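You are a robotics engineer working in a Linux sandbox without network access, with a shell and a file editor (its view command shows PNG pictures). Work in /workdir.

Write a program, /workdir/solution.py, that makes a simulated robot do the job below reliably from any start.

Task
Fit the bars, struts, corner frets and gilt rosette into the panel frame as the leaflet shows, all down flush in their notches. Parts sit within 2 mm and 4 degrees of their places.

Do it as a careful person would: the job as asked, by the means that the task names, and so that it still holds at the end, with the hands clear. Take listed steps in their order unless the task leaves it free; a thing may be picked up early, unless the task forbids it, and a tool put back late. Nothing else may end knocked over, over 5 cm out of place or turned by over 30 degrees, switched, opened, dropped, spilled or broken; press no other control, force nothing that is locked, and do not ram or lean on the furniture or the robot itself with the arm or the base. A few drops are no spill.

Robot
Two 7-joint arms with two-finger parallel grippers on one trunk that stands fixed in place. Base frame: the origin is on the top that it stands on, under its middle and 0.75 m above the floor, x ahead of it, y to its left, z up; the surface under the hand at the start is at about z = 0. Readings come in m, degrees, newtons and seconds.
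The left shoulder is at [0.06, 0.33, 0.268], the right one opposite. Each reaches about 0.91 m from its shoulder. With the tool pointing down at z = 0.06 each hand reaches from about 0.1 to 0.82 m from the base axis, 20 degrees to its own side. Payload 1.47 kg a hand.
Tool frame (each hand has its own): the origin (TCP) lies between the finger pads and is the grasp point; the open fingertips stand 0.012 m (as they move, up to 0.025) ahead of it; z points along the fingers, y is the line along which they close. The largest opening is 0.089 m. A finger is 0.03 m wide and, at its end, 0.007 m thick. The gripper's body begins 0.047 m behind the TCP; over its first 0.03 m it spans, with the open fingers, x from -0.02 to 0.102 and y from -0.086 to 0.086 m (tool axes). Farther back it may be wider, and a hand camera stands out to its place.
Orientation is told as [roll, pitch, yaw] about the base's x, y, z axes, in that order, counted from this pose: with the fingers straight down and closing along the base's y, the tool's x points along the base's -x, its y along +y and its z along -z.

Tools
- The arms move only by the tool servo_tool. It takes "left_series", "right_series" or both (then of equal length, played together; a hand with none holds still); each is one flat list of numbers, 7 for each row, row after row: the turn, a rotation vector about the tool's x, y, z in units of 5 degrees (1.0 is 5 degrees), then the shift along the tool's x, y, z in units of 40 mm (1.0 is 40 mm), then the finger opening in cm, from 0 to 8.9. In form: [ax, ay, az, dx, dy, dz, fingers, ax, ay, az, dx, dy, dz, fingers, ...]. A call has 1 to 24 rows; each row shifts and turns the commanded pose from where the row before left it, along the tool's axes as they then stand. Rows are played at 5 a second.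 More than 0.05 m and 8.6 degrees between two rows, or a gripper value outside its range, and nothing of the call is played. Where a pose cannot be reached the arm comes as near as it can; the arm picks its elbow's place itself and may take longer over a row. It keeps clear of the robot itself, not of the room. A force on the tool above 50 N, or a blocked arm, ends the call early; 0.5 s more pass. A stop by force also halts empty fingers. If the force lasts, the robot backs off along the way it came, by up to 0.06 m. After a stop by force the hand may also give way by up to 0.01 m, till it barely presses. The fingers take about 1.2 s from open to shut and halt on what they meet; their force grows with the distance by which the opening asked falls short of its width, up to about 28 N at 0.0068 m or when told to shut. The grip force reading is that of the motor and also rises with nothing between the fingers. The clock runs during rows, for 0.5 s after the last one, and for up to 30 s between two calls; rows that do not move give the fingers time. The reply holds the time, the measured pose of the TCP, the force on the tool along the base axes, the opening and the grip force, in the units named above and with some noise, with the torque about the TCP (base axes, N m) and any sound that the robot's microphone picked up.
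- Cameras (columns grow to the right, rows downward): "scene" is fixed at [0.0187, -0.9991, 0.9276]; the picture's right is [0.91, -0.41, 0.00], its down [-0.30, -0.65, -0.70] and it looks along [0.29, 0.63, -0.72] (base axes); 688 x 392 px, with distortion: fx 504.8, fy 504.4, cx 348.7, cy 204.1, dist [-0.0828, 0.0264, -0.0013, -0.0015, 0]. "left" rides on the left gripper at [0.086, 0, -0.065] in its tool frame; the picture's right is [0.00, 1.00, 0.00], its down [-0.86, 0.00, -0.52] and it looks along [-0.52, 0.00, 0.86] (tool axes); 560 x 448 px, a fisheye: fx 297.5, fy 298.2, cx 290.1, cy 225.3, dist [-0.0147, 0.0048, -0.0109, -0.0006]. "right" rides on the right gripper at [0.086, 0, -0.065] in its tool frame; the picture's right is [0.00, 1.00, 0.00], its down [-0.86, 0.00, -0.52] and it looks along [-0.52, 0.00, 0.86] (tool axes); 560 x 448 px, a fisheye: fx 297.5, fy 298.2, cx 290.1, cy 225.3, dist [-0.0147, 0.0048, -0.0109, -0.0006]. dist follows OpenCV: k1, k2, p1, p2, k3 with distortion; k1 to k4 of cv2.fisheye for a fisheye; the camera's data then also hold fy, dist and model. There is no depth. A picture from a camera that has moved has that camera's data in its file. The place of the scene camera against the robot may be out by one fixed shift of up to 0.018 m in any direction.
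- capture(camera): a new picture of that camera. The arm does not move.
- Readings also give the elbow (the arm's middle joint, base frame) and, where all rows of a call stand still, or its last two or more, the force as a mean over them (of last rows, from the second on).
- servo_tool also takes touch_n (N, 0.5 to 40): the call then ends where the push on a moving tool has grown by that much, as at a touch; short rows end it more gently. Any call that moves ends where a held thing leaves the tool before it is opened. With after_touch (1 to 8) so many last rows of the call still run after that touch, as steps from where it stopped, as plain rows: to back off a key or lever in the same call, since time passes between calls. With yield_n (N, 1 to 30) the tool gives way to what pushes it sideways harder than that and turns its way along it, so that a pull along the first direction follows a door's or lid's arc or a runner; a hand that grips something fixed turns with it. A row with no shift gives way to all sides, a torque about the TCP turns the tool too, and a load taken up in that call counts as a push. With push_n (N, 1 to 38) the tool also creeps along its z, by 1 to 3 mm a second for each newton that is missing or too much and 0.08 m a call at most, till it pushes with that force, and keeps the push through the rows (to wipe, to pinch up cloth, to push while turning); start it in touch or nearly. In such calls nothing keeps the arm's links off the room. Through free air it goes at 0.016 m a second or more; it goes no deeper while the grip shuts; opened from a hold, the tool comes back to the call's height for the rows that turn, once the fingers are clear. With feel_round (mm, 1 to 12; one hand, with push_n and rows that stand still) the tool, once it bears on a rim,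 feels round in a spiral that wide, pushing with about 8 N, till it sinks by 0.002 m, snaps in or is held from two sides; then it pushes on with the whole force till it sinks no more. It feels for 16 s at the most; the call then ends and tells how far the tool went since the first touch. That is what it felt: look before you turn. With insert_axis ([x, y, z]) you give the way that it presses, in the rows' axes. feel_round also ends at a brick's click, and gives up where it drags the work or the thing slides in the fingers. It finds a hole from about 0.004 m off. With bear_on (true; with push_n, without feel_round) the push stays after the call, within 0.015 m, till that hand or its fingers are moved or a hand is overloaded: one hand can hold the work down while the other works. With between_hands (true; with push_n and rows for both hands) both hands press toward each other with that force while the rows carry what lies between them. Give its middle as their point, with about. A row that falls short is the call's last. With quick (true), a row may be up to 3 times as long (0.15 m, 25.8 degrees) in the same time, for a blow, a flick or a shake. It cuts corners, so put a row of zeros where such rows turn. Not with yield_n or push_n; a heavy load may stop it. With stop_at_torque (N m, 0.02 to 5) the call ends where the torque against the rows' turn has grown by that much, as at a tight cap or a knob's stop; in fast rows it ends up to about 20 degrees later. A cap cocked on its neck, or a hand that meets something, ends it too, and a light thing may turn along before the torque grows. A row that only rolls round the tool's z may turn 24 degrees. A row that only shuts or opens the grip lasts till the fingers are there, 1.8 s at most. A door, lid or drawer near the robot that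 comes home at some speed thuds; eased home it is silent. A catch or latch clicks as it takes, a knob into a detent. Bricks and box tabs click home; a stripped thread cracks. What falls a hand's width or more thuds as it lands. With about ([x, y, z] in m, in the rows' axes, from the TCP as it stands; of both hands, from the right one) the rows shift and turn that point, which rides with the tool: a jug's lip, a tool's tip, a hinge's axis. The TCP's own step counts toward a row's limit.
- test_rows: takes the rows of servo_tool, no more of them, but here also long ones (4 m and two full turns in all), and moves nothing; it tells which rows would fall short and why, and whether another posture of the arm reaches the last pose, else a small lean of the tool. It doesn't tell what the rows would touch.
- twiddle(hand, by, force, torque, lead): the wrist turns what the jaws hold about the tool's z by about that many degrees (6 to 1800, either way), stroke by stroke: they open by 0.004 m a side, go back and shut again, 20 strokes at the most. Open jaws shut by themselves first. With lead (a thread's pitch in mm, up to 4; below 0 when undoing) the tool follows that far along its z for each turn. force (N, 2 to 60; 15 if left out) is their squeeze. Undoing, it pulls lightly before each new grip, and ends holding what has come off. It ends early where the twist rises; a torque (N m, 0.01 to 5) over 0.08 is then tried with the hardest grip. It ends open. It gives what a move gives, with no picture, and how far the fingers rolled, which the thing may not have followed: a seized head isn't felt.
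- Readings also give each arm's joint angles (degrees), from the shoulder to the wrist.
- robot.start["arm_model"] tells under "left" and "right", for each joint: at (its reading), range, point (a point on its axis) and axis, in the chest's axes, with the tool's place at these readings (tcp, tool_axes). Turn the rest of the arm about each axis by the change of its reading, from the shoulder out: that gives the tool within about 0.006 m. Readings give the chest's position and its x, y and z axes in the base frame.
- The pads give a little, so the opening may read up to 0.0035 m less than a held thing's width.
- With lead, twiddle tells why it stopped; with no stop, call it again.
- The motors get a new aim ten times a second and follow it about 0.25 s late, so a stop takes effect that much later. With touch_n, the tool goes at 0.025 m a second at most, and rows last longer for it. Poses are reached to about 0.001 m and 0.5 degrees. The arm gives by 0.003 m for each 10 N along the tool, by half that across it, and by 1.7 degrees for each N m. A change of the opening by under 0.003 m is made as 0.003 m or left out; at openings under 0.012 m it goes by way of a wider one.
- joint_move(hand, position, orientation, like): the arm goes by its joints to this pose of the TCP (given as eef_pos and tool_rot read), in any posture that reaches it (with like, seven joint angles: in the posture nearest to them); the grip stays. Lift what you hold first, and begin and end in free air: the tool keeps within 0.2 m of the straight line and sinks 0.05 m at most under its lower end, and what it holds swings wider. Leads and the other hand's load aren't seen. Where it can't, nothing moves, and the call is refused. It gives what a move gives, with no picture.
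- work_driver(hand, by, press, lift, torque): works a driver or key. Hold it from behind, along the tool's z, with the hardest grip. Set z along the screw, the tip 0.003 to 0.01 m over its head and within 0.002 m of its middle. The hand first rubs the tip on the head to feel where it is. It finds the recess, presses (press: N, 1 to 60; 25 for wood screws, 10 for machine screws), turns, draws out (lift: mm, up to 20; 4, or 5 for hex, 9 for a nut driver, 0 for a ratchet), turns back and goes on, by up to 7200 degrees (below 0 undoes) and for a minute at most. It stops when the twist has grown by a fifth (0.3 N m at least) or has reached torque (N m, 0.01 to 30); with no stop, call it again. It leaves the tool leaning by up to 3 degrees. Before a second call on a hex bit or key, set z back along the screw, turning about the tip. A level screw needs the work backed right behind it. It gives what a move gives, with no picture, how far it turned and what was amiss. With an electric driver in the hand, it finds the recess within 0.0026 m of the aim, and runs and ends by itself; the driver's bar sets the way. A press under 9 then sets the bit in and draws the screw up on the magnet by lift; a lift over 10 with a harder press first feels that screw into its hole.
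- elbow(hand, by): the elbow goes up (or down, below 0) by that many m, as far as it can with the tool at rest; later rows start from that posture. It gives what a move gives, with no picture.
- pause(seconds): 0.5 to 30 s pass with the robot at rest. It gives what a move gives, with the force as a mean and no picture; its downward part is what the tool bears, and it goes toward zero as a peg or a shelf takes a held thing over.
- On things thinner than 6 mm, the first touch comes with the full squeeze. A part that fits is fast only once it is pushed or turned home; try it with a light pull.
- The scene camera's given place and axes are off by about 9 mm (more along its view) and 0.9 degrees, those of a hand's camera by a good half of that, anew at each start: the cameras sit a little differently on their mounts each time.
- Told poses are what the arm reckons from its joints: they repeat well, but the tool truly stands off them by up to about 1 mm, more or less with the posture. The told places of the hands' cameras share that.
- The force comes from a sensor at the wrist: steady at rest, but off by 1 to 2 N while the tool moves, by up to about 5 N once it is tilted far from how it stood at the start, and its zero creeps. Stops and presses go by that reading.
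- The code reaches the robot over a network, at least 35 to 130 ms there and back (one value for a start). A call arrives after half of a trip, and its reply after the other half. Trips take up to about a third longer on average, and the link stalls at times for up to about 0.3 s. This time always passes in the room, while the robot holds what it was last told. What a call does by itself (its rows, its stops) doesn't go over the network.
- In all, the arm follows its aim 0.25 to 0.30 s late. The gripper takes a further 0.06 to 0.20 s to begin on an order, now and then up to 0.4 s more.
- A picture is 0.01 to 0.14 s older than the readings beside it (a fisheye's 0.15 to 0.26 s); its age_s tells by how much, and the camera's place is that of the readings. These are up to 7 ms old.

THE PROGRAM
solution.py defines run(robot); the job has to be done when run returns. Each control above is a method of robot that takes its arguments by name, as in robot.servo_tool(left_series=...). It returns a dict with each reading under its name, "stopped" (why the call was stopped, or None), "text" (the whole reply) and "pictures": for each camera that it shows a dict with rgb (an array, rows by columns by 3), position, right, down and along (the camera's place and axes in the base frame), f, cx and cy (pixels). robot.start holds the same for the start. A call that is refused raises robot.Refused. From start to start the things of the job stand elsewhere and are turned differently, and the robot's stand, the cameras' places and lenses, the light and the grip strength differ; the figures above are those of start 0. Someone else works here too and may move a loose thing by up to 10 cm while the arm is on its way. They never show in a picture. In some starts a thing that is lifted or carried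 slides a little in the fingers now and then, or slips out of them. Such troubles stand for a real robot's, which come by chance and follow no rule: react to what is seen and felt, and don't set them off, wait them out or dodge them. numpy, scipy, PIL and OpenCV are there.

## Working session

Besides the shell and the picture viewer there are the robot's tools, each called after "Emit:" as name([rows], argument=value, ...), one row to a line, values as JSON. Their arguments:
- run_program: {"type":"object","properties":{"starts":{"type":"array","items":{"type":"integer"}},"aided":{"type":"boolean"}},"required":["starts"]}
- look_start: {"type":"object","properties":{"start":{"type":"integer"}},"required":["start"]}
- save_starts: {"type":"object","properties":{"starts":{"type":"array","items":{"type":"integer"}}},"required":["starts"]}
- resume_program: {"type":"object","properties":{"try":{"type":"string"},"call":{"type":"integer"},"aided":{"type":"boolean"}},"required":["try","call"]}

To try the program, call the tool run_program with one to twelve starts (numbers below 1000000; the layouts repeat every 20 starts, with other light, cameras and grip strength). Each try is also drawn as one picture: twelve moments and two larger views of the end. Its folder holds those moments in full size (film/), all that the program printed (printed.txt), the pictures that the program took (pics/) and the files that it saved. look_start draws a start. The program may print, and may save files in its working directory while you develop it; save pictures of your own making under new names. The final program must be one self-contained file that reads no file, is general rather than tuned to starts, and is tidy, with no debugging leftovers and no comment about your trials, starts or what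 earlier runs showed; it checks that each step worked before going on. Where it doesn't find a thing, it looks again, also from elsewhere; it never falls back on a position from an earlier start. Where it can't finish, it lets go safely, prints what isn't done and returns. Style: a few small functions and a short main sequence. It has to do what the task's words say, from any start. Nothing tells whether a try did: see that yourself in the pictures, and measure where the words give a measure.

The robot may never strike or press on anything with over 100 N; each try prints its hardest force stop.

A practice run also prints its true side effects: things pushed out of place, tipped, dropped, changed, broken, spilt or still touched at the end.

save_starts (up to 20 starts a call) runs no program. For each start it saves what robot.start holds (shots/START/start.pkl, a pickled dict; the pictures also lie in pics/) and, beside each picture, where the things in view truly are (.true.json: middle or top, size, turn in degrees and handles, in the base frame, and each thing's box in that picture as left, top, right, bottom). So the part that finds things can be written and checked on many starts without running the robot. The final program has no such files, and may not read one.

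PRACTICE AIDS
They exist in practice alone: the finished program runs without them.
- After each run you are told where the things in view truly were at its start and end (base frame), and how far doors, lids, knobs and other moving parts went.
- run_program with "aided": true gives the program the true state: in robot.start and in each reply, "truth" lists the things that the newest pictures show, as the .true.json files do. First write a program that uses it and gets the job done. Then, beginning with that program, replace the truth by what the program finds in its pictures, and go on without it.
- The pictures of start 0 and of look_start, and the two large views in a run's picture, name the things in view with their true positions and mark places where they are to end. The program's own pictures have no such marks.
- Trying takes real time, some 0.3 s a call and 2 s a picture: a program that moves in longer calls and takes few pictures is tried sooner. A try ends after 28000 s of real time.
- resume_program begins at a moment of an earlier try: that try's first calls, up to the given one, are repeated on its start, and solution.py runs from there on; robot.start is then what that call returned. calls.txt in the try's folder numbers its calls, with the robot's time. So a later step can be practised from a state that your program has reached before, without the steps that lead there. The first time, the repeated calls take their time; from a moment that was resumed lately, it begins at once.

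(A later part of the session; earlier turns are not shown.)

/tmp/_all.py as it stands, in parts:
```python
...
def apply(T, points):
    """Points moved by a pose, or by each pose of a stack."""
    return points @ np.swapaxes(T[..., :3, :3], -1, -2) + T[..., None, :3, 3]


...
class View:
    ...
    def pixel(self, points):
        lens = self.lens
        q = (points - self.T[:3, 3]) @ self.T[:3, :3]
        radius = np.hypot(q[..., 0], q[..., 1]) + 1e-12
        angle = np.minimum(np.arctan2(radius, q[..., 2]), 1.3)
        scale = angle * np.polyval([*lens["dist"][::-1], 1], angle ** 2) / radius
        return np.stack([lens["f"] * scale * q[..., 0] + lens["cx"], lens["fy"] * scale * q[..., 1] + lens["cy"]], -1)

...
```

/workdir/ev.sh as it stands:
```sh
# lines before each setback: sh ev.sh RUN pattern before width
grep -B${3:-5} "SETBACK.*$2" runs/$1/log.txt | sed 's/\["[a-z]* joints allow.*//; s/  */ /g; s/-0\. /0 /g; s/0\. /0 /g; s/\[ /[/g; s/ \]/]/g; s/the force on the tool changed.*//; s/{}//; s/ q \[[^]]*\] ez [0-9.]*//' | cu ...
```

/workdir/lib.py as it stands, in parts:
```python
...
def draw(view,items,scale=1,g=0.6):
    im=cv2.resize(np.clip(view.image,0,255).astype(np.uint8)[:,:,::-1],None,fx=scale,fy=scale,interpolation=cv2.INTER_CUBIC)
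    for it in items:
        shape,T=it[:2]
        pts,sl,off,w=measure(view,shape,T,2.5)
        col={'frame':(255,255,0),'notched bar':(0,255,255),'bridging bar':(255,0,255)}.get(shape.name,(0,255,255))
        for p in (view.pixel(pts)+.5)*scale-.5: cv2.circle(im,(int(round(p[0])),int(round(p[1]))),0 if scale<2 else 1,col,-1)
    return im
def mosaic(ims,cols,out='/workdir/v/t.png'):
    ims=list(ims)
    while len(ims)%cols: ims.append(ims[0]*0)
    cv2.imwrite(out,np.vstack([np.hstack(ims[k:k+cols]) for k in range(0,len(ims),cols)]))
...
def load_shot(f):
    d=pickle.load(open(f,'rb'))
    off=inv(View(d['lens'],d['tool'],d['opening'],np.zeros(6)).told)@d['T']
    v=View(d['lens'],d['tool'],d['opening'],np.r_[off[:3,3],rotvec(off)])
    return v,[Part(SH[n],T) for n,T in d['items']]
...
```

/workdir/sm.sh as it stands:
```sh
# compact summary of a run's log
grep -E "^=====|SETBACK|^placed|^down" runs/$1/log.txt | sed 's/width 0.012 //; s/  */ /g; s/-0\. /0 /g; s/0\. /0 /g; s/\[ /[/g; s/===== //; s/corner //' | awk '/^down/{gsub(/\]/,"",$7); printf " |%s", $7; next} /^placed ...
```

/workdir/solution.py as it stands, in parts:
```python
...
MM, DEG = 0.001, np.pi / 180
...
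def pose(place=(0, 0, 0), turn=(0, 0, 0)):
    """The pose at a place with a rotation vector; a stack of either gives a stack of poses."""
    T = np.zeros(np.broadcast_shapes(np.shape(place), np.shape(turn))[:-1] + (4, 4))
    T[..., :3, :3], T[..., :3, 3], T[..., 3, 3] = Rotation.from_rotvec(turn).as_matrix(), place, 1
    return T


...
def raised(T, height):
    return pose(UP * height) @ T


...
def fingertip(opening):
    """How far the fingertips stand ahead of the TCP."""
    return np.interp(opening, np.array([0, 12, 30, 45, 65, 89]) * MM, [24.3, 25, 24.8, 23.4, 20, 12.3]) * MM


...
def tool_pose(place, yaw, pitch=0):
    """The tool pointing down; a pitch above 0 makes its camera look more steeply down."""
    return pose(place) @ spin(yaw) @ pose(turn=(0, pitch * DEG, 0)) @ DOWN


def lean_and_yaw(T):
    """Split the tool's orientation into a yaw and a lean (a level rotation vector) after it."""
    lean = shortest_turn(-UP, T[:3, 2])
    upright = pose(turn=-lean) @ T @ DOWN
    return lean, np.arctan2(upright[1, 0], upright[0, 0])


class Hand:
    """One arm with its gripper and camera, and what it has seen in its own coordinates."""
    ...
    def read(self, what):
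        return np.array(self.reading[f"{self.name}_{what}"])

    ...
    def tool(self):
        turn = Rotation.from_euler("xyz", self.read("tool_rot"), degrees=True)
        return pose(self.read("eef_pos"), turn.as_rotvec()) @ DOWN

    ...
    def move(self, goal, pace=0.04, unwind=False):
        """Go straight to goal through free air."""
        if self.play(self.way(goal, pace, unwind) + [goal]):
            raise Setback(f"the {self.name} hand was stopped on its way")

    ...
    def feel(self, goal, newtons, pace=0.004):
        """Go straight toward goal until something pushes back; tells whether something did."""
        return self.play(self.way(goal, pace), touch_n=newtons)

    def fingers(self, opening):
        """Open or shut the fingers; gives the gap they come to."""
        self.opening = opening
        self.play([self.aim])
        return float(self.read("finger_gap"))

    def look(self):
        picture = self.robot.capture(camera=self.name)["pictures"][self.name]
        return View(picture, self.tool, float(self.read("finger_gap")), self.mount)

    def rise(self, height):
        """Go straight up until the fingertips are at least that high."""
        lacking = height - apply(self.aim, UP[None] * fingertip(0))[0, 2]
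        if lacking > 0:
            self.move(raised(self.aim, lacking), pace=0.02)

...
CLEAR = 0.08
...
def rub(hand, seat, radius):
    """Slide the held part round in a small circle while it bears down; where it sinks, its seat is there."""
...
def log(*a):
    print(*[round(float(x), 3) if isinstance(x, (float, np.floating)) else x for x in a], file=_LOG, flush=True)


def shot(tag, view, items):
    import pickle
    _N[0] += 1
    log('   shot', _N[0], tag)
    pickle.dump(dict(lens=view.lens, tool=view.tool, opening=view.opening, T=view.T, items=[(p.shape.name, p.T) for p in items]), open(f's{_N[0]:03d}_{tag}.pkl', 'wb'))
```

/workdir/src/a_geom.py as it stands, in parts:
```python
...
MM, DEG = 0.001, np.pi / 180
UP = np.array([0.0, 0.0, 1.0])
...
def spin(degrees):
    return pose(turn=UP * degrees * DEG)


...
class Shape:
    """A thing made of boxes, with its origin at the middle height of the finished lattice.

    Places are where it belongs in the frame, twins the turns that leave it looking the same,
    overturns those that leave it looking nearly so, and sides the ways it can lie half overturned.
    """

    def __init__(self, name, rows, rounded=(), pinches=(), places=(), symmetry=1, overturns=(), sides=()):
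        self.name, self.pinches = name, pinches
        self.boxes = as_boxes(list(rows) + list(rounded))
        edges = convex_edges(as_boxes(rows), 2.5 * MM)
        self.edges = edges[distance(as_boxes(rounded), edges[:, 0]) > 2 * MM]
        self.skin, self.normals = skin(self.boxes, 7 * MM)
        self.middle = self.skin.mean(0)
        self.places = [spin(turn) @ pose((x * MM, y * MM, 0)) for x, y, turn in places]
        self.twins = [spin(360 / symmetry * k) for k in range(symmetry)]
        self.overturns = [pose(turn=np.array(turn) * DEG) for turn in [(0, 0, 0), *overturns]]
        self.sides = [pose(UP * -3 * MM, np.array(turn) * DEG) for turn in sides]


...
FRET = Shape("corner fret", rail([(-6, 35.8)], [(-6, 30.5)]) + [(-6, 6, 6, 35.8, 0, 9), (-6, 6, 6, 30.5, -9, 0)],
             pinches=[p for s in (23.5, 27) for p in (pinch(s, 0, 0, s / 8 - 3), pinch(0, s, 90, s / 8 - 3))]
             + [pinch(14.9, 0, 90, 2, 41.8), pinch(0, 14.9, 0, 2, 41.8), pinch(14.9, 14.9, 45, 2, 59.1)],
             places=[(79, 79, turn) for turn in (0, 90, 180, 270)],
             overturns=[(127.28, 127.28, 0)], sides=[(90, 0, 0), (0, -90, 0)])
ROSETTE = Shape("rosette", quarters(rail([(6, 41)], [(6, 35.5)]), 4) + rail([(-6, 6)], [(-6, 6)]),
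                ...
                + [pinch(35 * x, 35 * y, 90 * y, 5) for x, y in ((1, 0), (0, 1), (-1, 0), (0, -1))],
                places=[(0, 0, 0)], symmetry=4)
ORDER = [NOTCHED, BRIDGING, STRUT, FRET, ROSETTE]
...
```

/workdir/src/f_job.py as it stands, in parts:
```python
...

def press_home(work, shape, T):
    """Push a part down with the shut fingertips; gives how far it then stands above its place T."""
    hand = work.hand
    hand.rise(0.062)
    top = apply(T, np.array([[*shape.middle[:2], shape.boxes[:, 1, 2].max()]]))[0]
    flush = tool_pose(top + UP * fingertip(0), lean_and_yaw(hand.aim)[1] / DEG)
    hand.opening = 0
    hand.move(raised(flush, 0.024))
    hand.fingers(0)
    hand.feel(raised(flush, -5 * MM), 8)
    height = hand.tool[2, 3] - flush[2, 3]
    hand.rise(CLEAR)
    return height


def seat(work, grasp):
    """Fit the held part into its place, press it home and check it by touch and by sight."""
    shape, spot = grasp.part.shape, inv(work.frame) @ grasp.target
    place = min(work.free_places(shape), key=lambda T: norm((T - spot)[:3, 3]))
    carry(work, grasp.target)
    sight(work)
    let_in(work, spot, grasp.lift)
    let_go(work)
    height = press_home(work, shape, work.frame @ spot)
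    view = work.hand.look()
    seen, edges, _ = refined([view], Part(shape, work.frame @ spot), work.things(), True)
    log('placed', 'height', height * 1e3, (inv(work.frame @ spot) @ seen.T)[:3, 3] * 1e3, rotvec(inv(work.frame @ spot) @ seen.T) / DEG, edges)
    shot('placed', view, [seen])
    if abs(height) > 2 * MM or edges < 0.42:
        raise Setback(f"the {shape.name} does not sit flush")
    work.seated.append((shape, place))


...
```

```bash
cd /workdir; for s in 82 84 86 93; do echo "### $s"; sh ev.sh 016_start$s "fret does not sit" 17 | grep -E "held|rubbed|down|placed|touch_n|play 20"; done; cat show.py
```

```text
### 82
held [0.56 0.06 0.07] [-0.02 -0.42 -0.02] 0.71 63 frame [0.54 0.25 0.45] [0.01 0.01 0.09] 0.678
 shot 66 held
held [-0.18 0.23 0.05] [0.03 -0.11 -0.06] 0.756 63 frame [0.3 -0.54 0.55] [0.01 0.02 -0.05] 0.687
 shot 67 held
 play 6 {'touch_n': 4} [286.3 52.4 59.9] err [0.47 -0.58 2.1] [0.01 0.03 -0.42] F [-0.1 0.4 -0.4] [-0.07 -0.02 0.01] 0.0126 491.6 stopped in row 6 (right hand): 
down lift 5.0 at [-0.74 -0.45 5.58]
 play 8 {'touch_n': 8} [300.2 61.9 64.8] err [-0.33 0.58 11.5] [-0.3 -0.2 0.4] F [-0.6 -0.5 0.8] [-0.04 -0.06 0] 0.0 499.0 stopped in row 7 (right hand): 
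placed height 6.5 [-0.2 2.56 0] [0 0 2.45] 0.548
 shot 68 placed
### 84
 play 20  [284.8 54.1 68.1] err [-0.32 0.55 0.8] [-0.1 0.34 0.04] F [-1.1 0.5 -0.1] [0.01 0.04 0.04] 0.012 624.0 
 rubbed [0.21 0.58 -13.28] cmd 12.481 [-1.1 0.5 -0.1]
 play 4 {'touch_n': 4} [284.7 54.1 62.7] err [-0.26 0.28 4.38] [-0.2 0.34 -0.06] F [-0.6 -0.2 0] [-0.01 0.04 0.02] 0.012 625.6 stopped in row 4 (right hand): 
down lift 5.0 at [0.43 0.59 7.73]
 play 20  [284.6 53.5 60.6] err [-0.36 -0.32 0.9] [0 -0.36 -0.06] F [-3.2 -1.4 3.6] [-0.07 0.1 -0.05] 0.012 630.4 
 rubbed [0.32 -0.31 -5.78] cmd 4.881 [-3.2 -1.4 3.6]
 play 1 {'touch_n': 4} [284.6 53.4 60.6] err [-0.36 -0.42 2.28] [0.1 -0.45 -0.05] F [-0.8 0.5 0.2] [-0.01 0.05 -0.01] 0.012 631.6 stopped in row 1 (right hand): 
down lift 5.0 at [-0.11 0.28 5.98]
 play 8 {'touch_n': 8} [300.7 63.7 64.4] err [0.28 0.49 11.1] [-0.1 0.2 0.1] F [-0.6 -0.8 1.2] [-0.03 0.02 0] 0.0 639.4 stopped in row 8 (right hand): 
placed height 6.1 [-1.59 -0.9 0] [0 0 -0.91] 0.437
 shot 82 placed
### 86
 shot 67 held
 play 6 {'touch_n': 4} [286. 2.7 62.4] err [-0.06 0.04 3.73] [-0.23 -0.07 -0.07] F [-0.4 -0.8 -0.1] [0.04 -0.03 -0.02] 0.012 479.9 stopped in row 6 (right hand): 
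down lift 5.0 at [-0.11 0.02 7.26]
 play 20  [286.1 2.3 61.2] err [0.04 -0.36 1.8] [0.37 0.13 0.13] F [-1.9 -1.2 3.1] [0.09 -0.06 -0.03] 0.012 484.6 
 rubbed [0.02 0.37 -6.03] cmd 4.229 [-1.9 -1.2 3.1]
 play 1 {'touch_n': 4} [286.1 2.3 61.2] err [0.04 -0.36 2.53] [0.37 0.13 0.13] F [-1.8 -1.1 3.1] [0.08 -0.05 -0.02] 0.012 485.4 
down lift 5.0 at [-0.12 0.03 5.97]
 play 8 {'touch_n': 8} [300 11.2 63.7] err [-0.15 0.32 10.4] [0 -0.1 0.03] F [-0.8 -1.1 1.9] [-0.02 -0.05 -0.01] 0.0 492.7 stopped in row 8 (right hand): 
placed height 5.4 [0.02 2.53 0] [0 0 3.39] 0.581
 shot 68 placed
### 93
 shot 72 held
 play 6 {'touch_n': 4} [236.4 54. 69.6] err [0.28 0.15 12.15] [-0.11 -0.05 0.06] F [-0.2 0.3 -0.3] [-0.04 -0.04 0] 0.0119 550.3 stopped in row 4 (right hand): 
down lift 5.0 at [0.11 -0.31 15.67]
 play 20  [235.4 53.9 66.8] err [-0.72 0.05 0.2] [0.19 0.05 -0.03] F [0.1 0.1 -0.4] [0 0 -0.01] 0.0119 554.9 
 rubbed [-0.64 -0.05 -12.86] cmd 12.651 [0.1 0.1 -0.4]
 play 4 {'touch_n': 4} [235.9 53.4 60.3] err [0.14 -0.48 2.85] [0.19 0.05 -0.13] F [0 0.2 -0.2] [-0.05 0 0.01] 0.0119 556.5 stopped in row 4 (right hand): 
down lift 5.0 at [-0.41 0.25 6.33]
 play 8 {'touch_n': 8} [249.8 62.8 64.1] err [-0.25 0.38 10.8] [-0.2 0.1 0.1] F [-0.2 -0.3 0.3] [0 -0.03 0] 0.0 564.0 stopped in row 8 (right hand): 
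placed height 5.8 [-0.63 2. 0] [0 0 3.69] 0.625
 shot 73 placed
# show.py rundir cols scale [raw] [crop=x0,y0,x1,y1] numbers...
from lib import *
run=glob.glob(f'runs/{sys.argv[1]}*')[0]; cols=int(sys.argv[2]); sc=float(sys.argv[3]); a=sys.argv[4:]
raw='raw' in a; crop=[list(map(int,x[5:].split(','))) for x in a if x.startswith('crop=')]
ims=[]
for n in a:
    if n=='raw' or n.startswith('crop='): continue
    for f in sorted(glob.glob(f'{run}/s{int(n):03d}_*.pkl' if n.isdigit() else f'{run}/s*_{n}.pkl')):
        v,items=load_shot(f)
        im=draw(v,[] if raw else items,sc)
        if crop: x0,y0,x1,y1=[int(c*sc) for c in crop[0]]; im=im[y0:y1,x0:x1].copy()
        cv2.putText(im,f.split('/')[-1][:-4],(4,14),0,0.5,(0,0,255),1); ims.append(im)
mosaic(ims,cols)
```

```bash
cd /workdir; cat > t22.py <<'EOF'
from lib import *
ims=[]
for run,ns in (('016_start82',(67,68)),('016_start86',(67,68)),('016_start93',(72,73))):
    for n in ns:
        v,items=load_shot(glob.glob(f'runs/{run}/s{n:03d}_*.pkl')[0])
        c=v.pixel(apply(items[0].T,items[0].shape.middle[None]))[0].astype(int)
        im=draw(v,[],3)
        ims.append(im[max(c[1]-80,0)*3:(c[1]+80)*3,(c[0]-100)*3:(c[0]+100)*3].copy())
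mosaic(ims[0::2]+ims[1::2],3)
EOF
python3 t22.py
```

```text
(no output)
```

View /workdir/v/t.png

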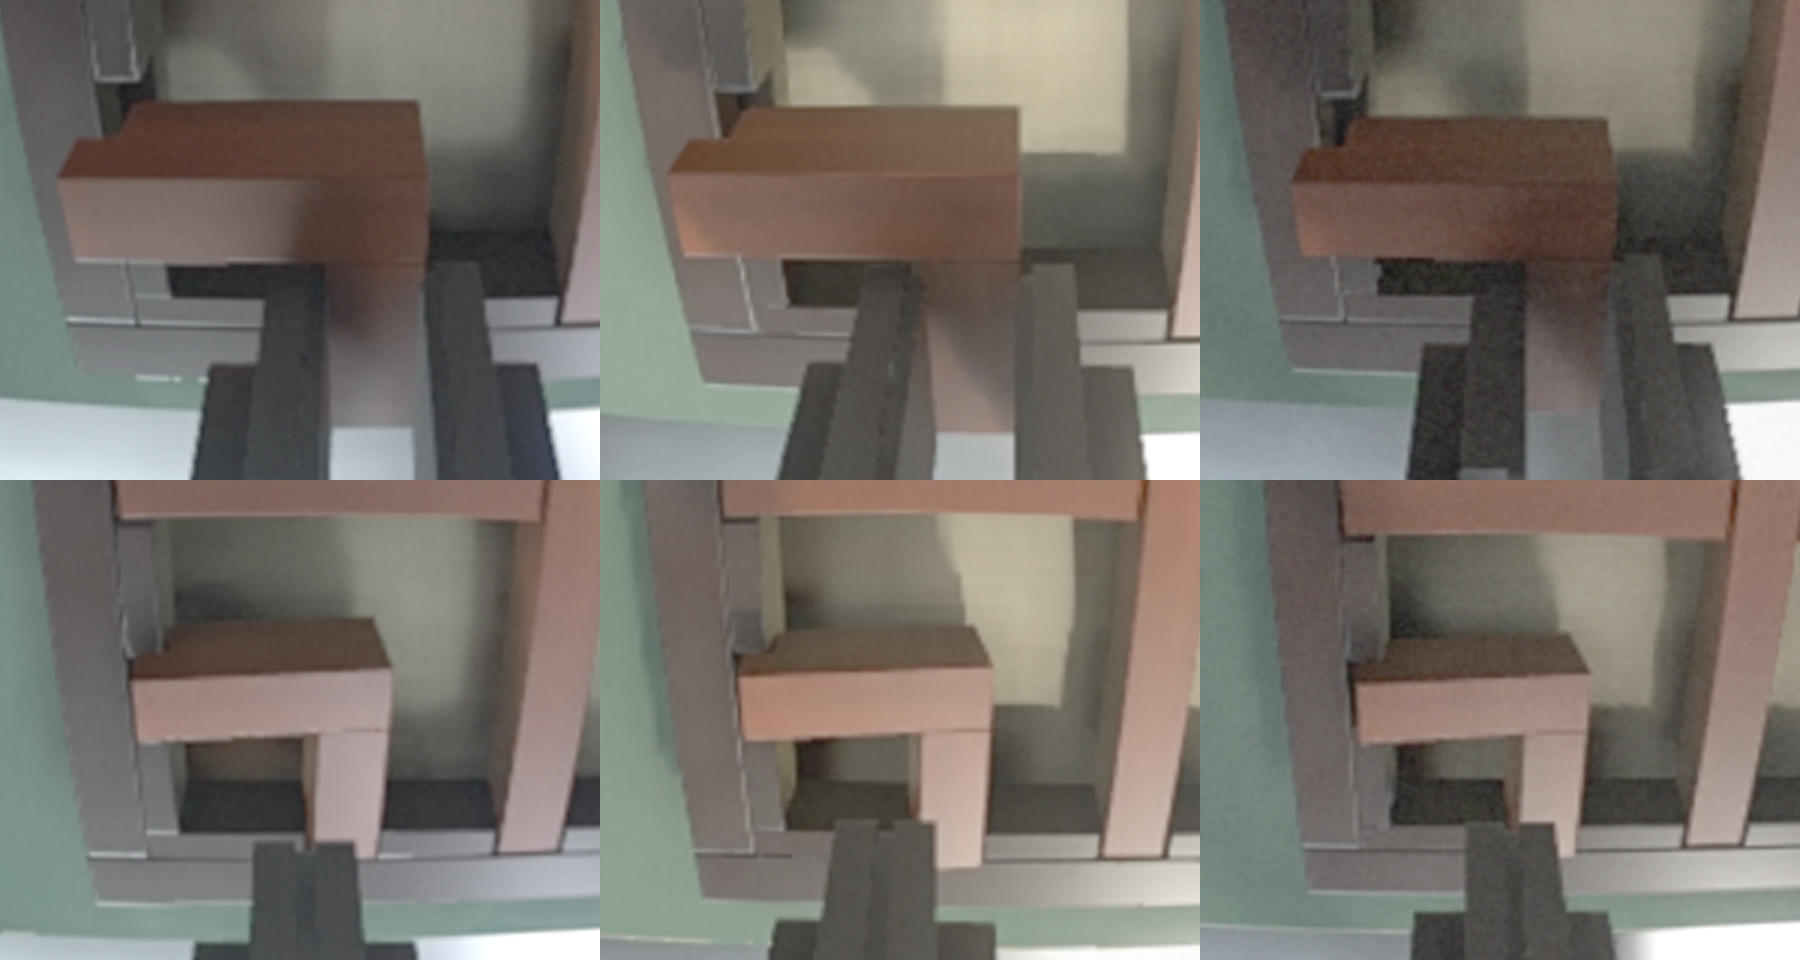

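```bash
cd /workdir; grep -B14 -A22 "rosette does not sit" runs/016_start80/log.txt | grep -E "rubbed|down|placed|touch_n|play 20|flush True ros|flush False ros" | sed 's/\["[a-z]* joints allow.*//; s/  */ /g' | cut -c1-330;  grep "flush.*rosette" runs/016_start80/log.txt | tail -2; for s in 81 82 88 94 84; do echo "## $s"; sh ev.sh 016_start$s "has slid" 12 | grep -E "^held|rubbed|down|SETB|shot|====="; done; awk '$2>496 && $2<501' runs/016_start82/calls.txt;  awk '$2>490 && $2<495' runs/016_start86/calls.txt; awk '$2>561 && $2<566' runs/016_start93/calls.txt
```

```text
down lift 0.0 at [ 0.82 -0.11 3.84]
 play 20 {} [337.7 -65.3 64.2] err [ 0.23 -0.47 2.7 ] [-0.46 -0.17 0.01] F [-2.2 -7.8 11.8] [-0.32 -0.02 -0.07] 0.038 753.7 q [-19 15 65 137 -29 48 -21] ez 0.545 
 rubbed [-1.11 0.23 -3.4 ] cmd 0.845 [-2.2 -7.8 11.8]
 play 1 {'touch_n': 4} [337.3 -64.9 63.9] err [-0.17 -0.07 4.75] [-0.26 -0.27 0.03] F [ 0.8 -2.9 0. ] [-0.1 -0.04 0.01] 0.038 754.7 q [-19 14 66 138 -29 47 -21] ez 0.546 stopped in row 1 (right hand): the force on the tool changed by as much as was asked; the 
down lift 0.0 at [-0.09 -0.06 3.3 ]
 play 8 {'touch_n': 8} [338. -75.3 76.3] err [-0.09 0.72 10. ] [0.3 0.1 0.34] F [-0.1 0.4 0.3] [-0.05 -0.02 -0.02] 0.0 762.5 q [-29 -5 72 147 9 34 -55] ez 0.561 stopped in row 7 (right hand): the force on the tool changed by as much as was asked; the 
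placed height 5.0 [-0.63 -0.3 -0. ] [-0. -0. 0.06] 0.756
 shot 103 placed
   flush False rosette [ 0.02  0.06 -0.06] ratio 0.273
   flush False rosette [-0.48  0.31  0.16] ratio 1.033
## 81
 shot 83 pick
held [1.35 0.04 0.06] [0.02 -0.15 -0.02] 0.291 42 frame [-0.54 1.13 -0.79] [0 -0.04 -0.05] 0.699
 shot 84 held
SETBACK the corner fret has slid in the fingers 658.4
## 82
 shot 121 pick
held [2.18 -0.16 0.06] [0.02 0.08 -0.05] 0.362 61 frame [-0.93 1.31 -0.26] [-0.01 -0.01 -0.32] 0.735
 shot 122 held
SETBACK the corner fret has slid in the fingers 844.5
 shot 151 pick
held [0.14 0.05 0.02] [-0.02 0.09 0.03] 0.167 93 frame [-0.04 0.42 -0.04] [0.05 0.01 -0.15] 0.665
 shot 152 held
SETBACK the rosette has slid in the fingers 1043.9
## 88
 shot 65 pick
held [-0.23 0.09 -0.04] [-0.02 -0.28 0.02] 0.419 28 frame [1.15 0.65 0.14] [-0.01 0 0.08] 0.573
 shot 66 held
held [-0.09 0.06 -0.01] [-0.03 0.14 0.02] 0.352 29 frame [-1.07 -0.24 -0.49] [-0.01 0.01 -0.1] 0.559
 shot 67 held
SETBACK the corner fret has slid in the fingers 503.7
## 94
 shot 69 pick
held [0.11 -0.04 0.01] [-0.04 0.16 -0.01] 0.432 55 frame [-0.05 -0.34 -1.27] [0.02 -0.06 0.11] 0.562
 shot 70 held
held [-0.57 0.17 0] [-0.02 0.49 0.02] 0.377 52 frame [-0.37 -0.43 -1.03] [0.04 -0.03 -0.07] 0.489
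 shot 71 held
SETBACK the corner fret has slid in the fingers 537.0
## 84
 shot 17 pick
held [-1.61 -0.07 0.1] [0 -1.87 -0.11] 0.345 146 frame [-0.1 -0.44 -0.14] [0.01 0 -0.04] 0.703
 shot 18 held
SETBACK the notched bar has slid in the fingers 119.8
318 496.3 s servo_tool
319 497.0 s servo_tool
320 499.0 s servo_tool
321 500.1 s servo_tool
322 500.2 s capture
320 490.6 s servo_tool
321 492.7 s servo_tool
322 494.2 s servo_tool
323 494.3 s capture
359 561.9 s servo_tool
360 564.0 s servo_tool
361 565.5 s servo_tool
362 565.6 s capture
```

```bash
cd /workdir; cat > t22.py <<'EOF'
from lib import *
ims=[]
for a in sys.argv[2:]:
    run,n=a.split(':')
    v,items=load_shot(glob.glob(f'runs/{run[:3]}_start{run[3:]}/s{int(n):03d}_*.pkl')[0])
    c=v.pixel(apply(items[0].T,items[0].shape.middle[None]))[0].astype(int)
    im=draw(v,items[:1],2.5)
    x,y=max(c[0]-100,0),max(c[1]-80,0)
    im=im[int(y*2.5):int(y*2.5)+400,int(x*2.5):int(x*2.5)+500].copy()
    cv2.putText(im,a,(4,14),0,0.5,(0,0,255),1); ims.append(im)
mosaic(ims,int(sys.argv[1]))
EOF
python3 t22.py 3 01681:84 01682:122 01682:152 01688:67 01694:71 01684:18
```

```text
(no output)
```

View /workdir/v/t.png

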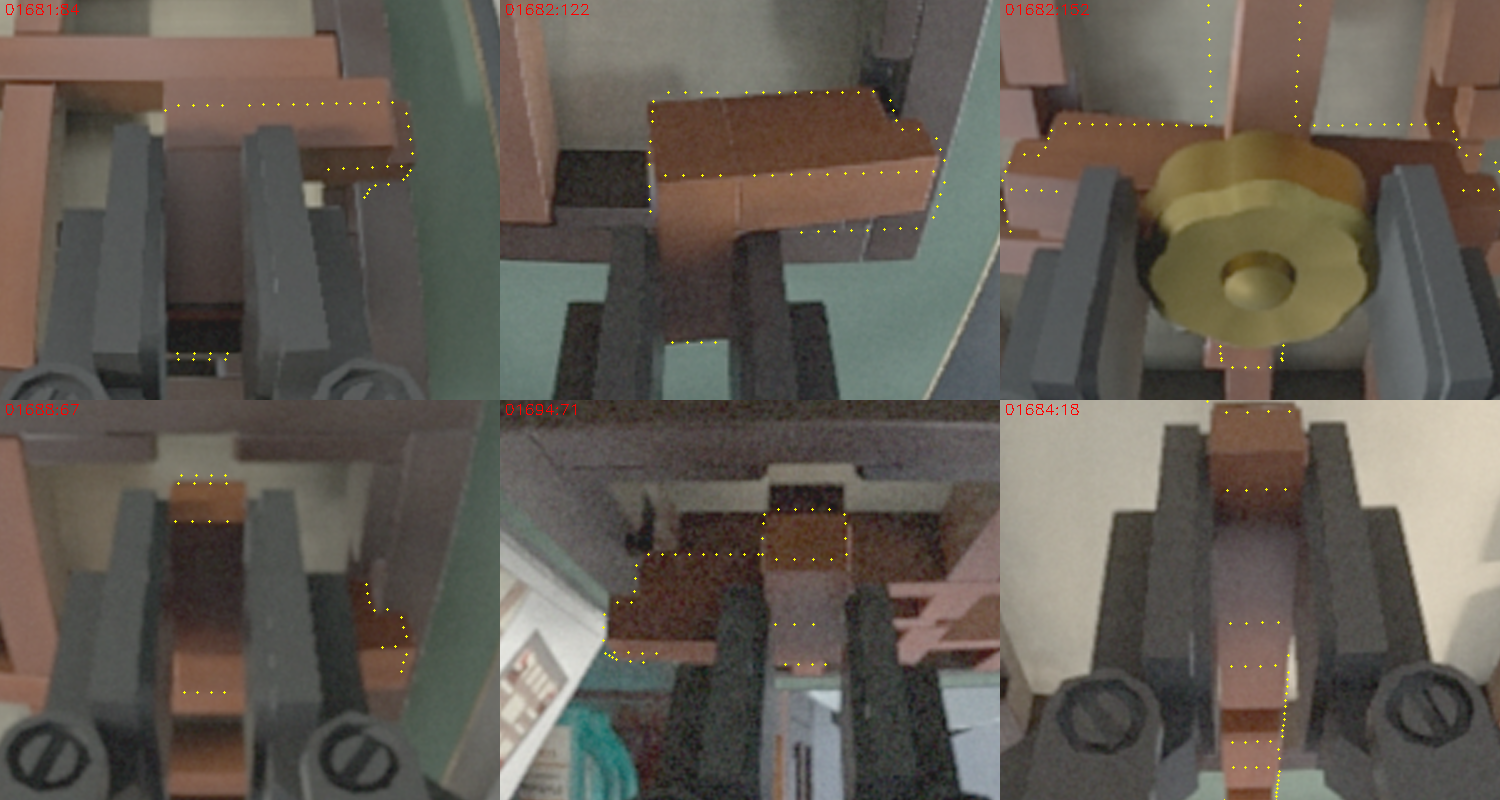

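```bash
cd /workdir; cat > src/exp7.py <<'EOF'


def run(robot):
    robot.start.setdefault("arm_model", {"right": {"point": [[0.06, -0.33, 0]] * 2}})
    hand = Hand(robot, 'right')
    hand.opening = 0
    flush = raised(hand.tool, -6 * MM)
    for radius in (1.5, 2.5, 3.5):
        rub(hand, flush, radius * MM)
        hand.feel(raised(flush, -5 * MM), 8)
        height = (hand.tool - flush)[2, 3]
        print('radius', radius, 'height', height * 1e3)
        if height < 2 * MM:
            break
    hand.rise(CLEAR)
    shot('after', hand.look(), [])
EOF
cat src/[a-y]_*.py src/z_debug.txt src/exp7.py > solution.py
```

```text
(no output)
```

Emit:
resume_program(try="016_start82", call=320)

```text
start 82: the program ran to its end; ended at 517 s after 8 calls; force stops 0; side effects: none; picture: runs/017_start82/film.png
truly, at the start (base frame, m): notched bar middle [0.398, 0.159, 0.021], turned 0.0 degrees; notched bar middle [0.398, 0.259, 0.021], turned 1.0 degrees; bridging bar middle [0.35, 0.218, 0.021], turned 178.0 degrees; bridging bar middle [0.408, 0.309, 0.021], turned 0.0 degrees; short strut middle [0.497, -0.207, 0.021], turned 168.0 degrees; short strut middle [0.486, -0.386, 0.021], turned 152.0 degrees; short strut middle [0.455, -0.286, 0.021], turned 104.0 degrees; short strut middle [0.493, -0.356, 0.021], turned -2.0 degrees; corner fret middle [0.388, -0.216, 0.021], turned -90.0 degrees; corner fret middle [0.369, -0.325, 0.021], turned 159.0 degrees; corner fret middle [0.291, -0.384, 0.021], turned -83.0 degrees; corner fret middle [0.318, -0.216, 0.021], turned 90.0 degrees; gilt rosette middle [0.298, -0.316, 0.028], turned -87.0 degrees; panel frame middle [0.388, -0.026, 0.023], turned -90.0 degrees; green work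 board middle [0.388, -0.026, 0.006], turned -90.0 degrees; lattice panel leaflet middle [0.66, -0.04, 0.133], turned -90.0 degrees
truly, at the end (base frame, m): notched bar middle [0.43, -0.025, 0.025], turned -90.0 degrees; notched bar middle [0.346, -0.025, 0.025], turned -90.0 degrees; bridging bar middle [0.388, 0.017, 0.025], turned -180.0 degrees; bridging bar middle [0.388, -0.067, 0.025], turned 0.0 degrees; short strut middle [0.467, -0.025, 0.025], turned 180.0 degrees; short strut middle [0.388, -0.104, 0.025], turned -90.0 degrees; short strut middle [0.309, -0.025, 0.025], turned 180.0 degrees; short strut middle [0.388, 0.054, 0.025], turned 90.0 degrees; corner fret middle [0.482, -0.119, 0.025], turned -90.0 degrees; corner fret middle [0.294, -0.119, 0.025], turned -179.0 degrees; corner fret middle [0.291, -0.384, 0.021], turned -83.0 degrees; corner fret middle [0.296, 0.069, 0.031], turned 88.0 degrees; gilt rosette middle [0.298, -0.316, 0.028], turned -87.0 degrees; panel frame middle [0.388, -0.025, 0.023], turned -90.0 degrees; green work board middle [0.388, -0.026, 0.006], turned -90.0 degrees; lattice panel leaflet middle [0.66, -0.04, 0.133], turned -90.0 degrees
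truly, parts that move: sip flap turns from 0 (shut) to 184 (open) degrees: 0 at the start, 0 to 0 on the way, 0 at the end
radius 1.5 height 5.800000000000007
radius 2.5 height 4.900000000000008
radius 3.5 height 4.900000000000008
```

```bash
cd /workdir; cat runs/017_start82/log.txt | sed 's/\["[a-z]* joints allow.*//; s/  */ /g; s/the force on the tool changed.*//' | cut -c1-200; python3 show.py 017_start82 1 2.5 raw crop=130,120,430,360 1; cp good_016.py solution.py
```

```text
 play 20 {} [300.8 62.1 64.5] err [0.2 0.4 2.7] [ 0.2 -0.3 -0.2] F [-0.8 -2.1 6.5] [-0.07 -0.16 -0.04] 0.0 503.5 q [ 25 15 33 130 -15 37 69] ez 0.538 
 rubbed [ 0.22 -0.37 -5.7 ] cmd 3.0 [-0.8 -2.1 6.5]
 play 2 {'touch_n': 8} [300.6 62. 64.6] err [ 0. 0.3 10.8] [ 0.1 -0.4 -0.2] F [-0.8 -0.5 1.3] [-0.08 -0.03 0. ] 0.0 504.6 q [ 25 15 33 130 -15 37 70] ez 0.538 stopped in row 2 (right hand): 
 play 20 {} [299.6 62.5 63.8] err [-1. 0.8 2.2] [ 0.2 0.3 -0.1] F [-1.5 -0.3 4.8] [-0.01 -0.05 0. ] 0.0 509.2 q [ 25 16 33 129 -14 37 69] ez 0.537 
 rubbed [-0.98 -0.78 -5.01] cmd 2.8 [-1.5 -0.3 4.8]
 play 2 {'touch_n': 8} [299.4 62. 63.7] err [-1.2 0.3 9.9] [-0. 0.5 -0.2] F [-1. -1.5 2. ] [-0.06 -0.05 -0.01] 0.0 510.2 q [ 25 16 33 129 -14 37 69] ez 0.537 stopped in row 2 (right hand): 
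 play 20 {} [300.8 62.6 63.6] err [0.2 0.9 2.9] [ 0.2 -0.1 0.2] F [-2. -0.8 7. ] [-0.02 -0.01 -0.01] 0.0 514.8 q [ 25 16 33 129 -14 37 69] ez 0.537 
 rubbed [ 0.22 -0.87 -4.8 ] cmd 1.9 [-2. -0.8 7. ]
 play 2 {'touch_n': 8} [300.6 62. 63.7] err [0. 0.3 9.9] [-0. 0.1 0.2] F [-0.9 -0.8 1.2] [-0.08 -0.04 0. ] 0.0 515.9 q [ 25 16 33 129 -14 37 69] ez 0.537 stopped in row 2 (right hand): 
 play 4 {} [301.1 61.3 104.1] err [ 0.5 -0.7 -0.2] [ 0.1 -0.1 0. ] F [-0.2 0.3 -0.2] [-0.05 -0.05 0. ] 0.0 517.2 q [ 23 10 35 128 -9 43 64] ez 0.549 
 shot 1 after
```

View /workdir/v/t.png

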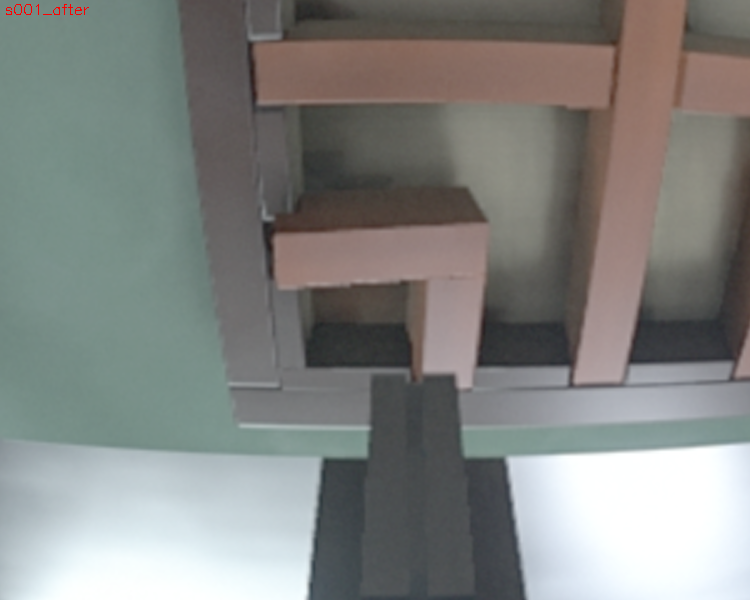

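```bash
cd /workdir; cat > src/exp7.py <<'EOF'


def run(robot):
    robot.start.setdefault("arm_model", {"right": {"point": [[0.06, -0.33, 0]] * 2}})
    hand = Hand(robot, 'right')
    hand.opening = 0
    base = raised(hand.tool, -6.5 * MM)
    for dx, dy in ((8.3, 27), (-27, -8.3), (8.3, 27), (0, 0)):
        flush = pose((dx * MM, dy * MM, 0)) @ base
        hand.move(raised(hand.aim, 0.015))
        hand.move(raised(flush, 0.016))
        hand.feel(raised(flush, -5 * MM), 8)
        print(dx, dy, 'height', (hand.tool - flush)[2, 3] * 1e3)
    hand.rise(CLEAR)
    shot('after', hand.look(), [])
EOF
cat src/[a-y]_*.py src/z_debug.txt src/exp7.py > solution.py
```

```text
(no output)
```

Emit:
resume_program(try="016_start82", call=320)

```text
start 82: the program ran to its end; ended at 516 s after 14 calls; force stops 0; side effects: none; picture: runs/018_start82/film.png
truly, at the start (base frame, m): notched bar middle [0.398, 0.159, 0.021], turned 0.0 degrees; notched bar middle [0.398, 0.259, 0.021], turned 1.0 degrees; bridging bar middle [0.35, 0.218, 0.021], turned 178.0 degrees; bridging bar middle [0.408, 0.309, 0.021], turned 0.0 degrees; short strut middle [0.497, -0.207, 0.021], turned 168.0 degrees; short strut middle [0.486, -0.386, 0.021], turned 152.0 degrees; short strut middle [0.455, -0.286, 0.021], turned 104.0 degrees; short strut middle [0.493, -0.356, 0.021], turned -2.0 degrees; corner fret middle [0.388, -0.216, 0.021], turned -90.0 degrees; corner fret middle [0.369, -0.325, 0.021], turned 159.0 degrees; corner fret middle [0.291, -0.384, 0.021], turned -83.0 degrees; corner fret middle [0.318, -0.216, 0.021], turned 90.0 degrees; gilt rosette middle [0.298, -0.316, 0.028], turned -87.0 degrees; panel frame middle [0.388, -0.026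, 0.023], turned -90.0 degrees; green work board middle [0.388, -0.026, 0.006], turned -90.0 degrees; lattice panel leaflet middle [0.66, -0.04, 0.133], turned -90.0 degrees
truly, at the end (base frame, m): notched bar middle [0.43, -0.025, 0.025], turned -90.0 degrees; notched bar middle [0.346, -0.026, 0.025], turned -90.0 degrees; bridging bar middle [0.388, 0.017, 0.025], turned -180.0 degrees; bridging bar middle [0.388, -0.068, 0.025], turned 0.0 degrees; short strut middle [0.467, -0.025, 0.025], turned 180.0 degrees; short strut middle [0.388, -0.105, 0.025], turned -90.0 degrees; short strut middle [0.309, -0.026, 0.025], turned 180.0 degrees; short strut middle [0.388, 0.054, 0.025], turned 90.0 degrees; corner fret middle [0.482, -0.12, 0.025], turned -90.0 degrees; corner fret middle [0.294, -0.119, 0.025], turned -179.0 degrees; corner fret middle [0.291, -0.384, 0.021], turned -83.0 degrees; corner fret middle [0.294, 0.069, 0.025], turned 90.0 degrees; gilt rosette middle [0.298, -0.316, 0.028], turned -87.0 degrees; panel frame middle [0.388, -0.025, 0.023], turned -90.0 degrees; green work board middle [0.388, -0.026, 0.006], turned -90.0 degrees; lattice panel leaflet middle [0.66, -0.04, 0.133], turned -90.0 degrees
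8.3 27 height 8.80000000000001
-27 -8.3 height 1.800000000000003
8.3 27 height -0.09999999999999593
0 0 height -0.09999999999999593
```

```bash
cd /workdir; python3 - <<'EOF'
p='src/a_geom.py'; s=open(p).read()
s=s.replace('''    overturns those that leave it looking nearly so, and sides the ways it can lie half overturned.
    """

    def __init__(self, name, rows, rounded=(), pinches=(), places=(), symmetry=1, overturns=(), sides=()):
        self.name, self.pinches = name, pinches
''','''    overturns those that leave it looking nearly so, sides the ways it can lie half overturned,
    and tops the spots to press it home by.
    """

    def __init__(self, name, rows, rounded=(), pinches=(), places=(), symmetry=1, overturns=(), sides=(), tops=[(0, 0, 9)]):
        self.name, self.pinches, self.tops = name, pinches, np.array(tops) * MM
''')
s=s.replace("overturns=[(127.28, 127.28, 0)], sides=[(90, 0, 0), (0, -90, 0)])","overturns=[(127.28, 127.28, 0)], sides=[(90, 0, 0), (0, -90, 0)], tops=[(34, 0, 9), (0, 34, 9)])")
s=s.replace("places=[(0, 0, 0)], symmetry=4)","places=[(0, 0, 0)], symmetry=4, tops=[(0, 0, 22)])")
open(p,'w').write(s)

p='src/f_job.py'; s=open(p).read()
a=s.index('def press_home('); b=s.index('def seat(')
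s=s[:a]+'''def press(hand, top, radius):
    """Push on a spot with the shut fingertips, rubbing it round if need be; tells whether it goes down flush."""
    flush = tool_pose(top + UP * fingertip(0), lean_and_yaw(hand.aim)[1] / DEG)
    hand.move(raised(flush, 0.024))
    hand.feel(raised(flush, -5 * MM), 8)
    if radius and (hand.tool - flush)[2, 3] > 2 * MM:
        rub(hand, flush, radius)
        hand.feel(raised(flush, -5 * MM), 8)
    height = (hand.tool - flush)[2, 3]
    log('pressed', height * 1e3)
    hand.move(raised(flush, 0.024))
    return abs(height) < 1.5 * MM


def press_home(hand, shape, T):
    """Press a part down into its place T, again and again if it sticks; tells whether it is then flush."""
    hand.rise(0.062)
    hand.fingers(0)
    flush = any(all([press(hand, top, radius * MM) for top in apply(T, shape.tops)]) for radius in (0, 0, 1.5, 2.5, 0))
    hand.rise(CLEAR)
    return flush


'''+s[b:]
s=s.replace("    height = press_home(work, shape, work.frame @ spot)\n","    flush = press_home(work.hand, shape, work.frame @ spot)\n")
s=s.replace("log('placed', 'height', height * 1e3,","log('placed', 'flush', flush,")
s=s.replace("if abs(height) > 2 * MM or edges < 0.42:","if not flush or edges < 0.42:")
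open(p,'w').write(s)
EOF
cat > src/exp7.py <<'EOF'


def run(robot):
    robot.start.setdefault("arm_model", {"right": {"point": [[0.06, -0.33, 0]] * 2}})
    hand = Hand(robot, 'right')
    hand.opening = 0
    turn = 90 if hand.tool[1, 3] > -0.05 else 180
    T = pose([*hand.tool[:2, 3], 0.025]) @ spin(turn) @ pose(-FRET.middle * [1, 1, 0])
    print(press_home(hand, FRET, T))
    shot('after', hand.look(), [])
    print([l for l in open('log.txt') if l.startswith('pressed')])
EOF
cat src/[a-y]_*.py src/z_debug.txt src/exp7.py > solution.py; awk '$2>637 && $2<641' runs/016_start84/calls.txt; awk '$2>389 && $2<393' runs/013_start64/calls.txt
```

```text
384 637.1 s servo_tool
385 639.4 s servo_tool
386 640.7 s servo_tool
387 640.8 s capture
246 389.5 s servo_tool
247 391.4 s servo_tool
248 392.7 s servo_tool
249 392.7 s capture
```

Emit:
resume_program(try="016_start86", call=321)

```text
start 86: the program ran to its end; ended at 505 s after 10 calls; force stops 0; side effects: none; picture: runs/019_start86/film.png
truly, at the start (base frame, m): notched bar middle [0.398, 0.109, 0.021], turned 0.0 degrees; notched bar middle [0.472, 0.219, 0.021], turned 178.0 degrees; bridging bar middle [0.362, 0.182, 0.021], turned 177.0 degrees; bridging bar middle [0.408, 0.259, 0.021], turned 0.0 degrees; short strut middle [0.493, -0.256, 0.021], turned 2.0 degrees; short strut middle [0.417, -0.304, 0.021], turned -87.0 degrees; short strut middle [0.446, -0.449, 0.021], turned 29.0 degrees; short strut middle [0.529, -0.38, 0.021], turned -77.0 degrees; corner fret middle [0.388, -0.266, 0.021], turned -90.0 degrees; corner fret middle [0.485, -0.292, 0.021], turned 67.0 degrees; corner fret middle [0.24, -0.284, 0.021], turned 5.0 degrees; corner fret middle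 [0.308, -0.266, 0.021], turned -29.0 degrees; gilt rosette middle [0.276, -0.399, 0.028], turned -150.0 degrees; panel frame middle [0.388, -0.076, 0.023], turned -90.0 degrees; lattice panel leaflet middle [0.665, -0.091, 0.133], turned -91.0 degrees; green work board middle [0.388, -0.076, 0.006], turned -90.0 degrees
truly, at the end (base frame, m): notched bar middle [0.346, -0.075, 0.025], turned -90.0 degrees; notched bar middle [0.43, -0.076, 0.025], turned 90.0 degrees; bridging bar middle [0.388, -0.033, 0.025], turned 180.0 degrees; bridging bar middle [0.388, -0.117, 0.025], turned 0.0 degrees; short strut middle [0.467, -0.075, 0.025], turned 0.0 degrees; short strut middle [0.388, -0.155, 0.025], turned -90.0 degrees; short strut middle [0.388, 0.004, 0.025], turned 90.0 degrees; short strut middle [0.309, -0.075, 0.025], turned 1.0 degrees; corner fret middle [0.482, -0.169, 0.025], turned -90.0 degrees; corner fret middle [0.294, 0.019, 0.025], turned 90.0 degrees; corner fret middle [0.24, -0.284, 0.021], turned 5.0 degrees; corner fret middle [0.482, 0.019, 0.025], turned 1.0 degrees; gilt rosette middle [0.276, -0.399, 0.028], turned -150.0 degrees; panel frame middle [0.388, -0.075, 0.023], turned -90.0 degrees; green work board middle [0.388, -0.076, 0.006], turned -90.0 degrees; lattice panel leaflet middle [0.665, -0.091, 0.133], turned -91.0 degrees
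truly, parts that move: sip flap turns from 0 (shut) to 184 (open) degrees: 0 at the start, 0 to 0 on the way, 0 at the end
True
['pressed -0.0\n', 'pressed -0.5\n']
```

Emit:
resume_program(try="016_start93", call=360)

```text
start 93: the program ran to its end; ended at 577 s after 10 calls; force stops 0; side effects: none; picture: runs/020_start93/film.png
truly, at the start (base frame, m): notched bar middle [0.348, 0.159, 0.021], turned 0.0 degrees; notched bar middle [0.348, 0.259, 0.021], turned 1.0 degrees; bridging bar middle [0.338, 0.209, 0.021], turned -1.0 degrees; bridging bar middle [0.358, 0.309, 0.021], turned 0.0 degrees; short strut middle [0.443, -0.206, 0.021], turned 2.0 degrees; short strut middle [0.443, -0.256, 0.021], turned -2.0 degrees; short strut middle [0.455, -0.282, 0.021], turned -172.0 degrees; short strut middle [0.402, -0.359, 0.021], turned 33.0 degrees; corner fret middle [0.338, -0.216, 0.021], turned -90.0 degrees; corner fret middle [0.329, -0.389, 0.021], turned -174.0 degrees; corner fret middle [0.494, -0.404, 0.021], turned -93.0 degrees; corner fret middle [0.227, -0.244, 0.021], turned -20.0 degrees; gilt rosette middle [0.19, -0.367, 0.028], turned 141.0 degrees; paper cup middle [0.235, -0.69, 0.075], turned -80.0 degrees; paper cup middle [0.24, -0.57, 0.075], turned -105.0 degrees; lattice panel leaflet middle [0.617, -0.056, 0.133], turned -92.0 degrees
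truly, at the end (base frame, m): notched bar middle [0.38, -0.025, 0.025], turned -90.0 degrees; notched bar middle [0.296, -0.025, 0.025], turned -90.0 degrees; bridging bar middle [0.338, 0.017, 0.025], turned 0.0 degrees; bridging bar middle [0.338, -0.067, 0.025], turned 0.0 degrees; short strut middle [0.416, -0.025, 0.025], turned 0.0 degrees; short strut middle [0.259, -0.025, 0.025], turned 0.0 degrees; short strut middle [0.338, -0.104, 0.025], turned -90.0 degrees; short strut middle [0.338, 0.054, 0.025], turned 90.0 degrees; corner fret middle [0.432, -0.119, 0.025], turned -89.0 degrees; corner fret middle [0.244, -0.12, 0.025], turned -180.0 degrees; corner fret middle [0.432, 0.069, 0.025], turned 0.0 degrees; corner fret middle [0.243, 0.069, 0.025], turned 90.0 degrees; gilt rosette middle [0.19, -0.367, 0.028], turned 141.0 degrees; panel frame middle [0.338, -0.025, 0.023], turned -90.0 degrees; green work board middle [0.338, -0.026, 0.006], turned -90.0 degrees; lattice panel leaflet middle [0.617, -0.056, 0.133], turned -92.0 degrees
truly, parts that move: sip flap turns from 0 (shut) to 184 (open) degrees: 0 at the start, 0 to 0 on the way, 0 at the end
True
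['pressed -0.1\n', 'pressed -0.1\n']
```

```bash
cd /workdir; cp good_016.py solution.py; grep -n "def press\|def travel\|tops" src/*.py | head; python3 - <<'EOF'
import re
L=[l for l in open('runs/016_start80/log.txt') if ' q [' in l]
k=[i for i,l in enumerate(L) if '-75  -36' in l][0]
for l in L[:3]+L[k-2:k+14]:
    m=re.search(r'q \[([^]]*)\]',l); print(l.split()[0], re.search(r'\[([^]]*)\]',l).group(1), '|', m.group(1))
print()
L=[l for l in open('runs/016_start81/log.txt') if ' q [' in l]
k=[i for i,l in enumerate(L) if '-176' in l][0]
for l in L[k-6:k+6]:
    m=re.search(r'q \[([^]]*)\]',l); print(l.split()[0], re.search(r'\[([^]]*)\]',l).group(1), '|', m.group(1))
EOF
sh sm.sh 016_start81 | tail -5
```

```text
src/a_geom.py:160:    and tops the spots to press it home by.
src/a_geom.py:163:    def __init__(self, name, rows, rounded=(), pinches=(), places=(), symmetry=1, overturns=(), sides=(), tops=[(0, 0, 9)]):
src/a_geom.py:164:        self.name, self.pinches, self.tops = name, pinches, np.array(tops) * MM
src/a_geom.py:208:             overturns=[(127.28, 127.28, 0)], sides=[(90, 0, 0), (0, -90, 0)], tops=[(34, 0, 9), (0, 34, 9)])
src/a_geom.py:213:                places=[(0, 0, 0)], symmetry=4, tops=[(0, 0, 22)])
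src/d_hand.py:82:    def travel(self, goal, pace=0.04):
src/f_job.py:195:def press(hand, top, radius):
src/f_job.py:209:def press_home(hand, shape, T):
src/f_job.py:213:    flush = any(all([press(hand, top, radius * MM) for top in apply(T, shape.tops)]) for radius in (0, 0, 1.5, 2.5, 0))
SETBACK the fret has slid in the fingers 658.4
fret SHIFT cost 26.263 open 0.024 lift 0.0 tips [0 17.3 -6.35] [0 -0.87 0.5 ] at [401.33 -193.04 20.11] [-0.01 0 -1. ] t 729.5
fret SHIFT cost 18.367 open 0.024 lift 0.001 tips [0 20.25 -1.13] [0 -0.5 -0.87] at [396.49 -196.73 18. ] [0 1. 0.] t 774.1
fret seat cost 7.369 open 0.024 lift 0.005 tips [23.5 0 4.5] [0 0 -1.] at [399.86 -192.94 21. ] [0 0 1.] t 804.4 |6. => 0.3
rosette seat cost 6.969 width 0.037 open 0.049 lift 0.0 tips [-5.8 -5.8 10.1] [-0.15 -0.15 -0.98] at [234. -330 21.] [0 0 1.] t 837.3 |0.46 => 0.3Traceback (most recent call last):
  File "<stdin>", line 3, in <module>
IndexError: list index out of range
```

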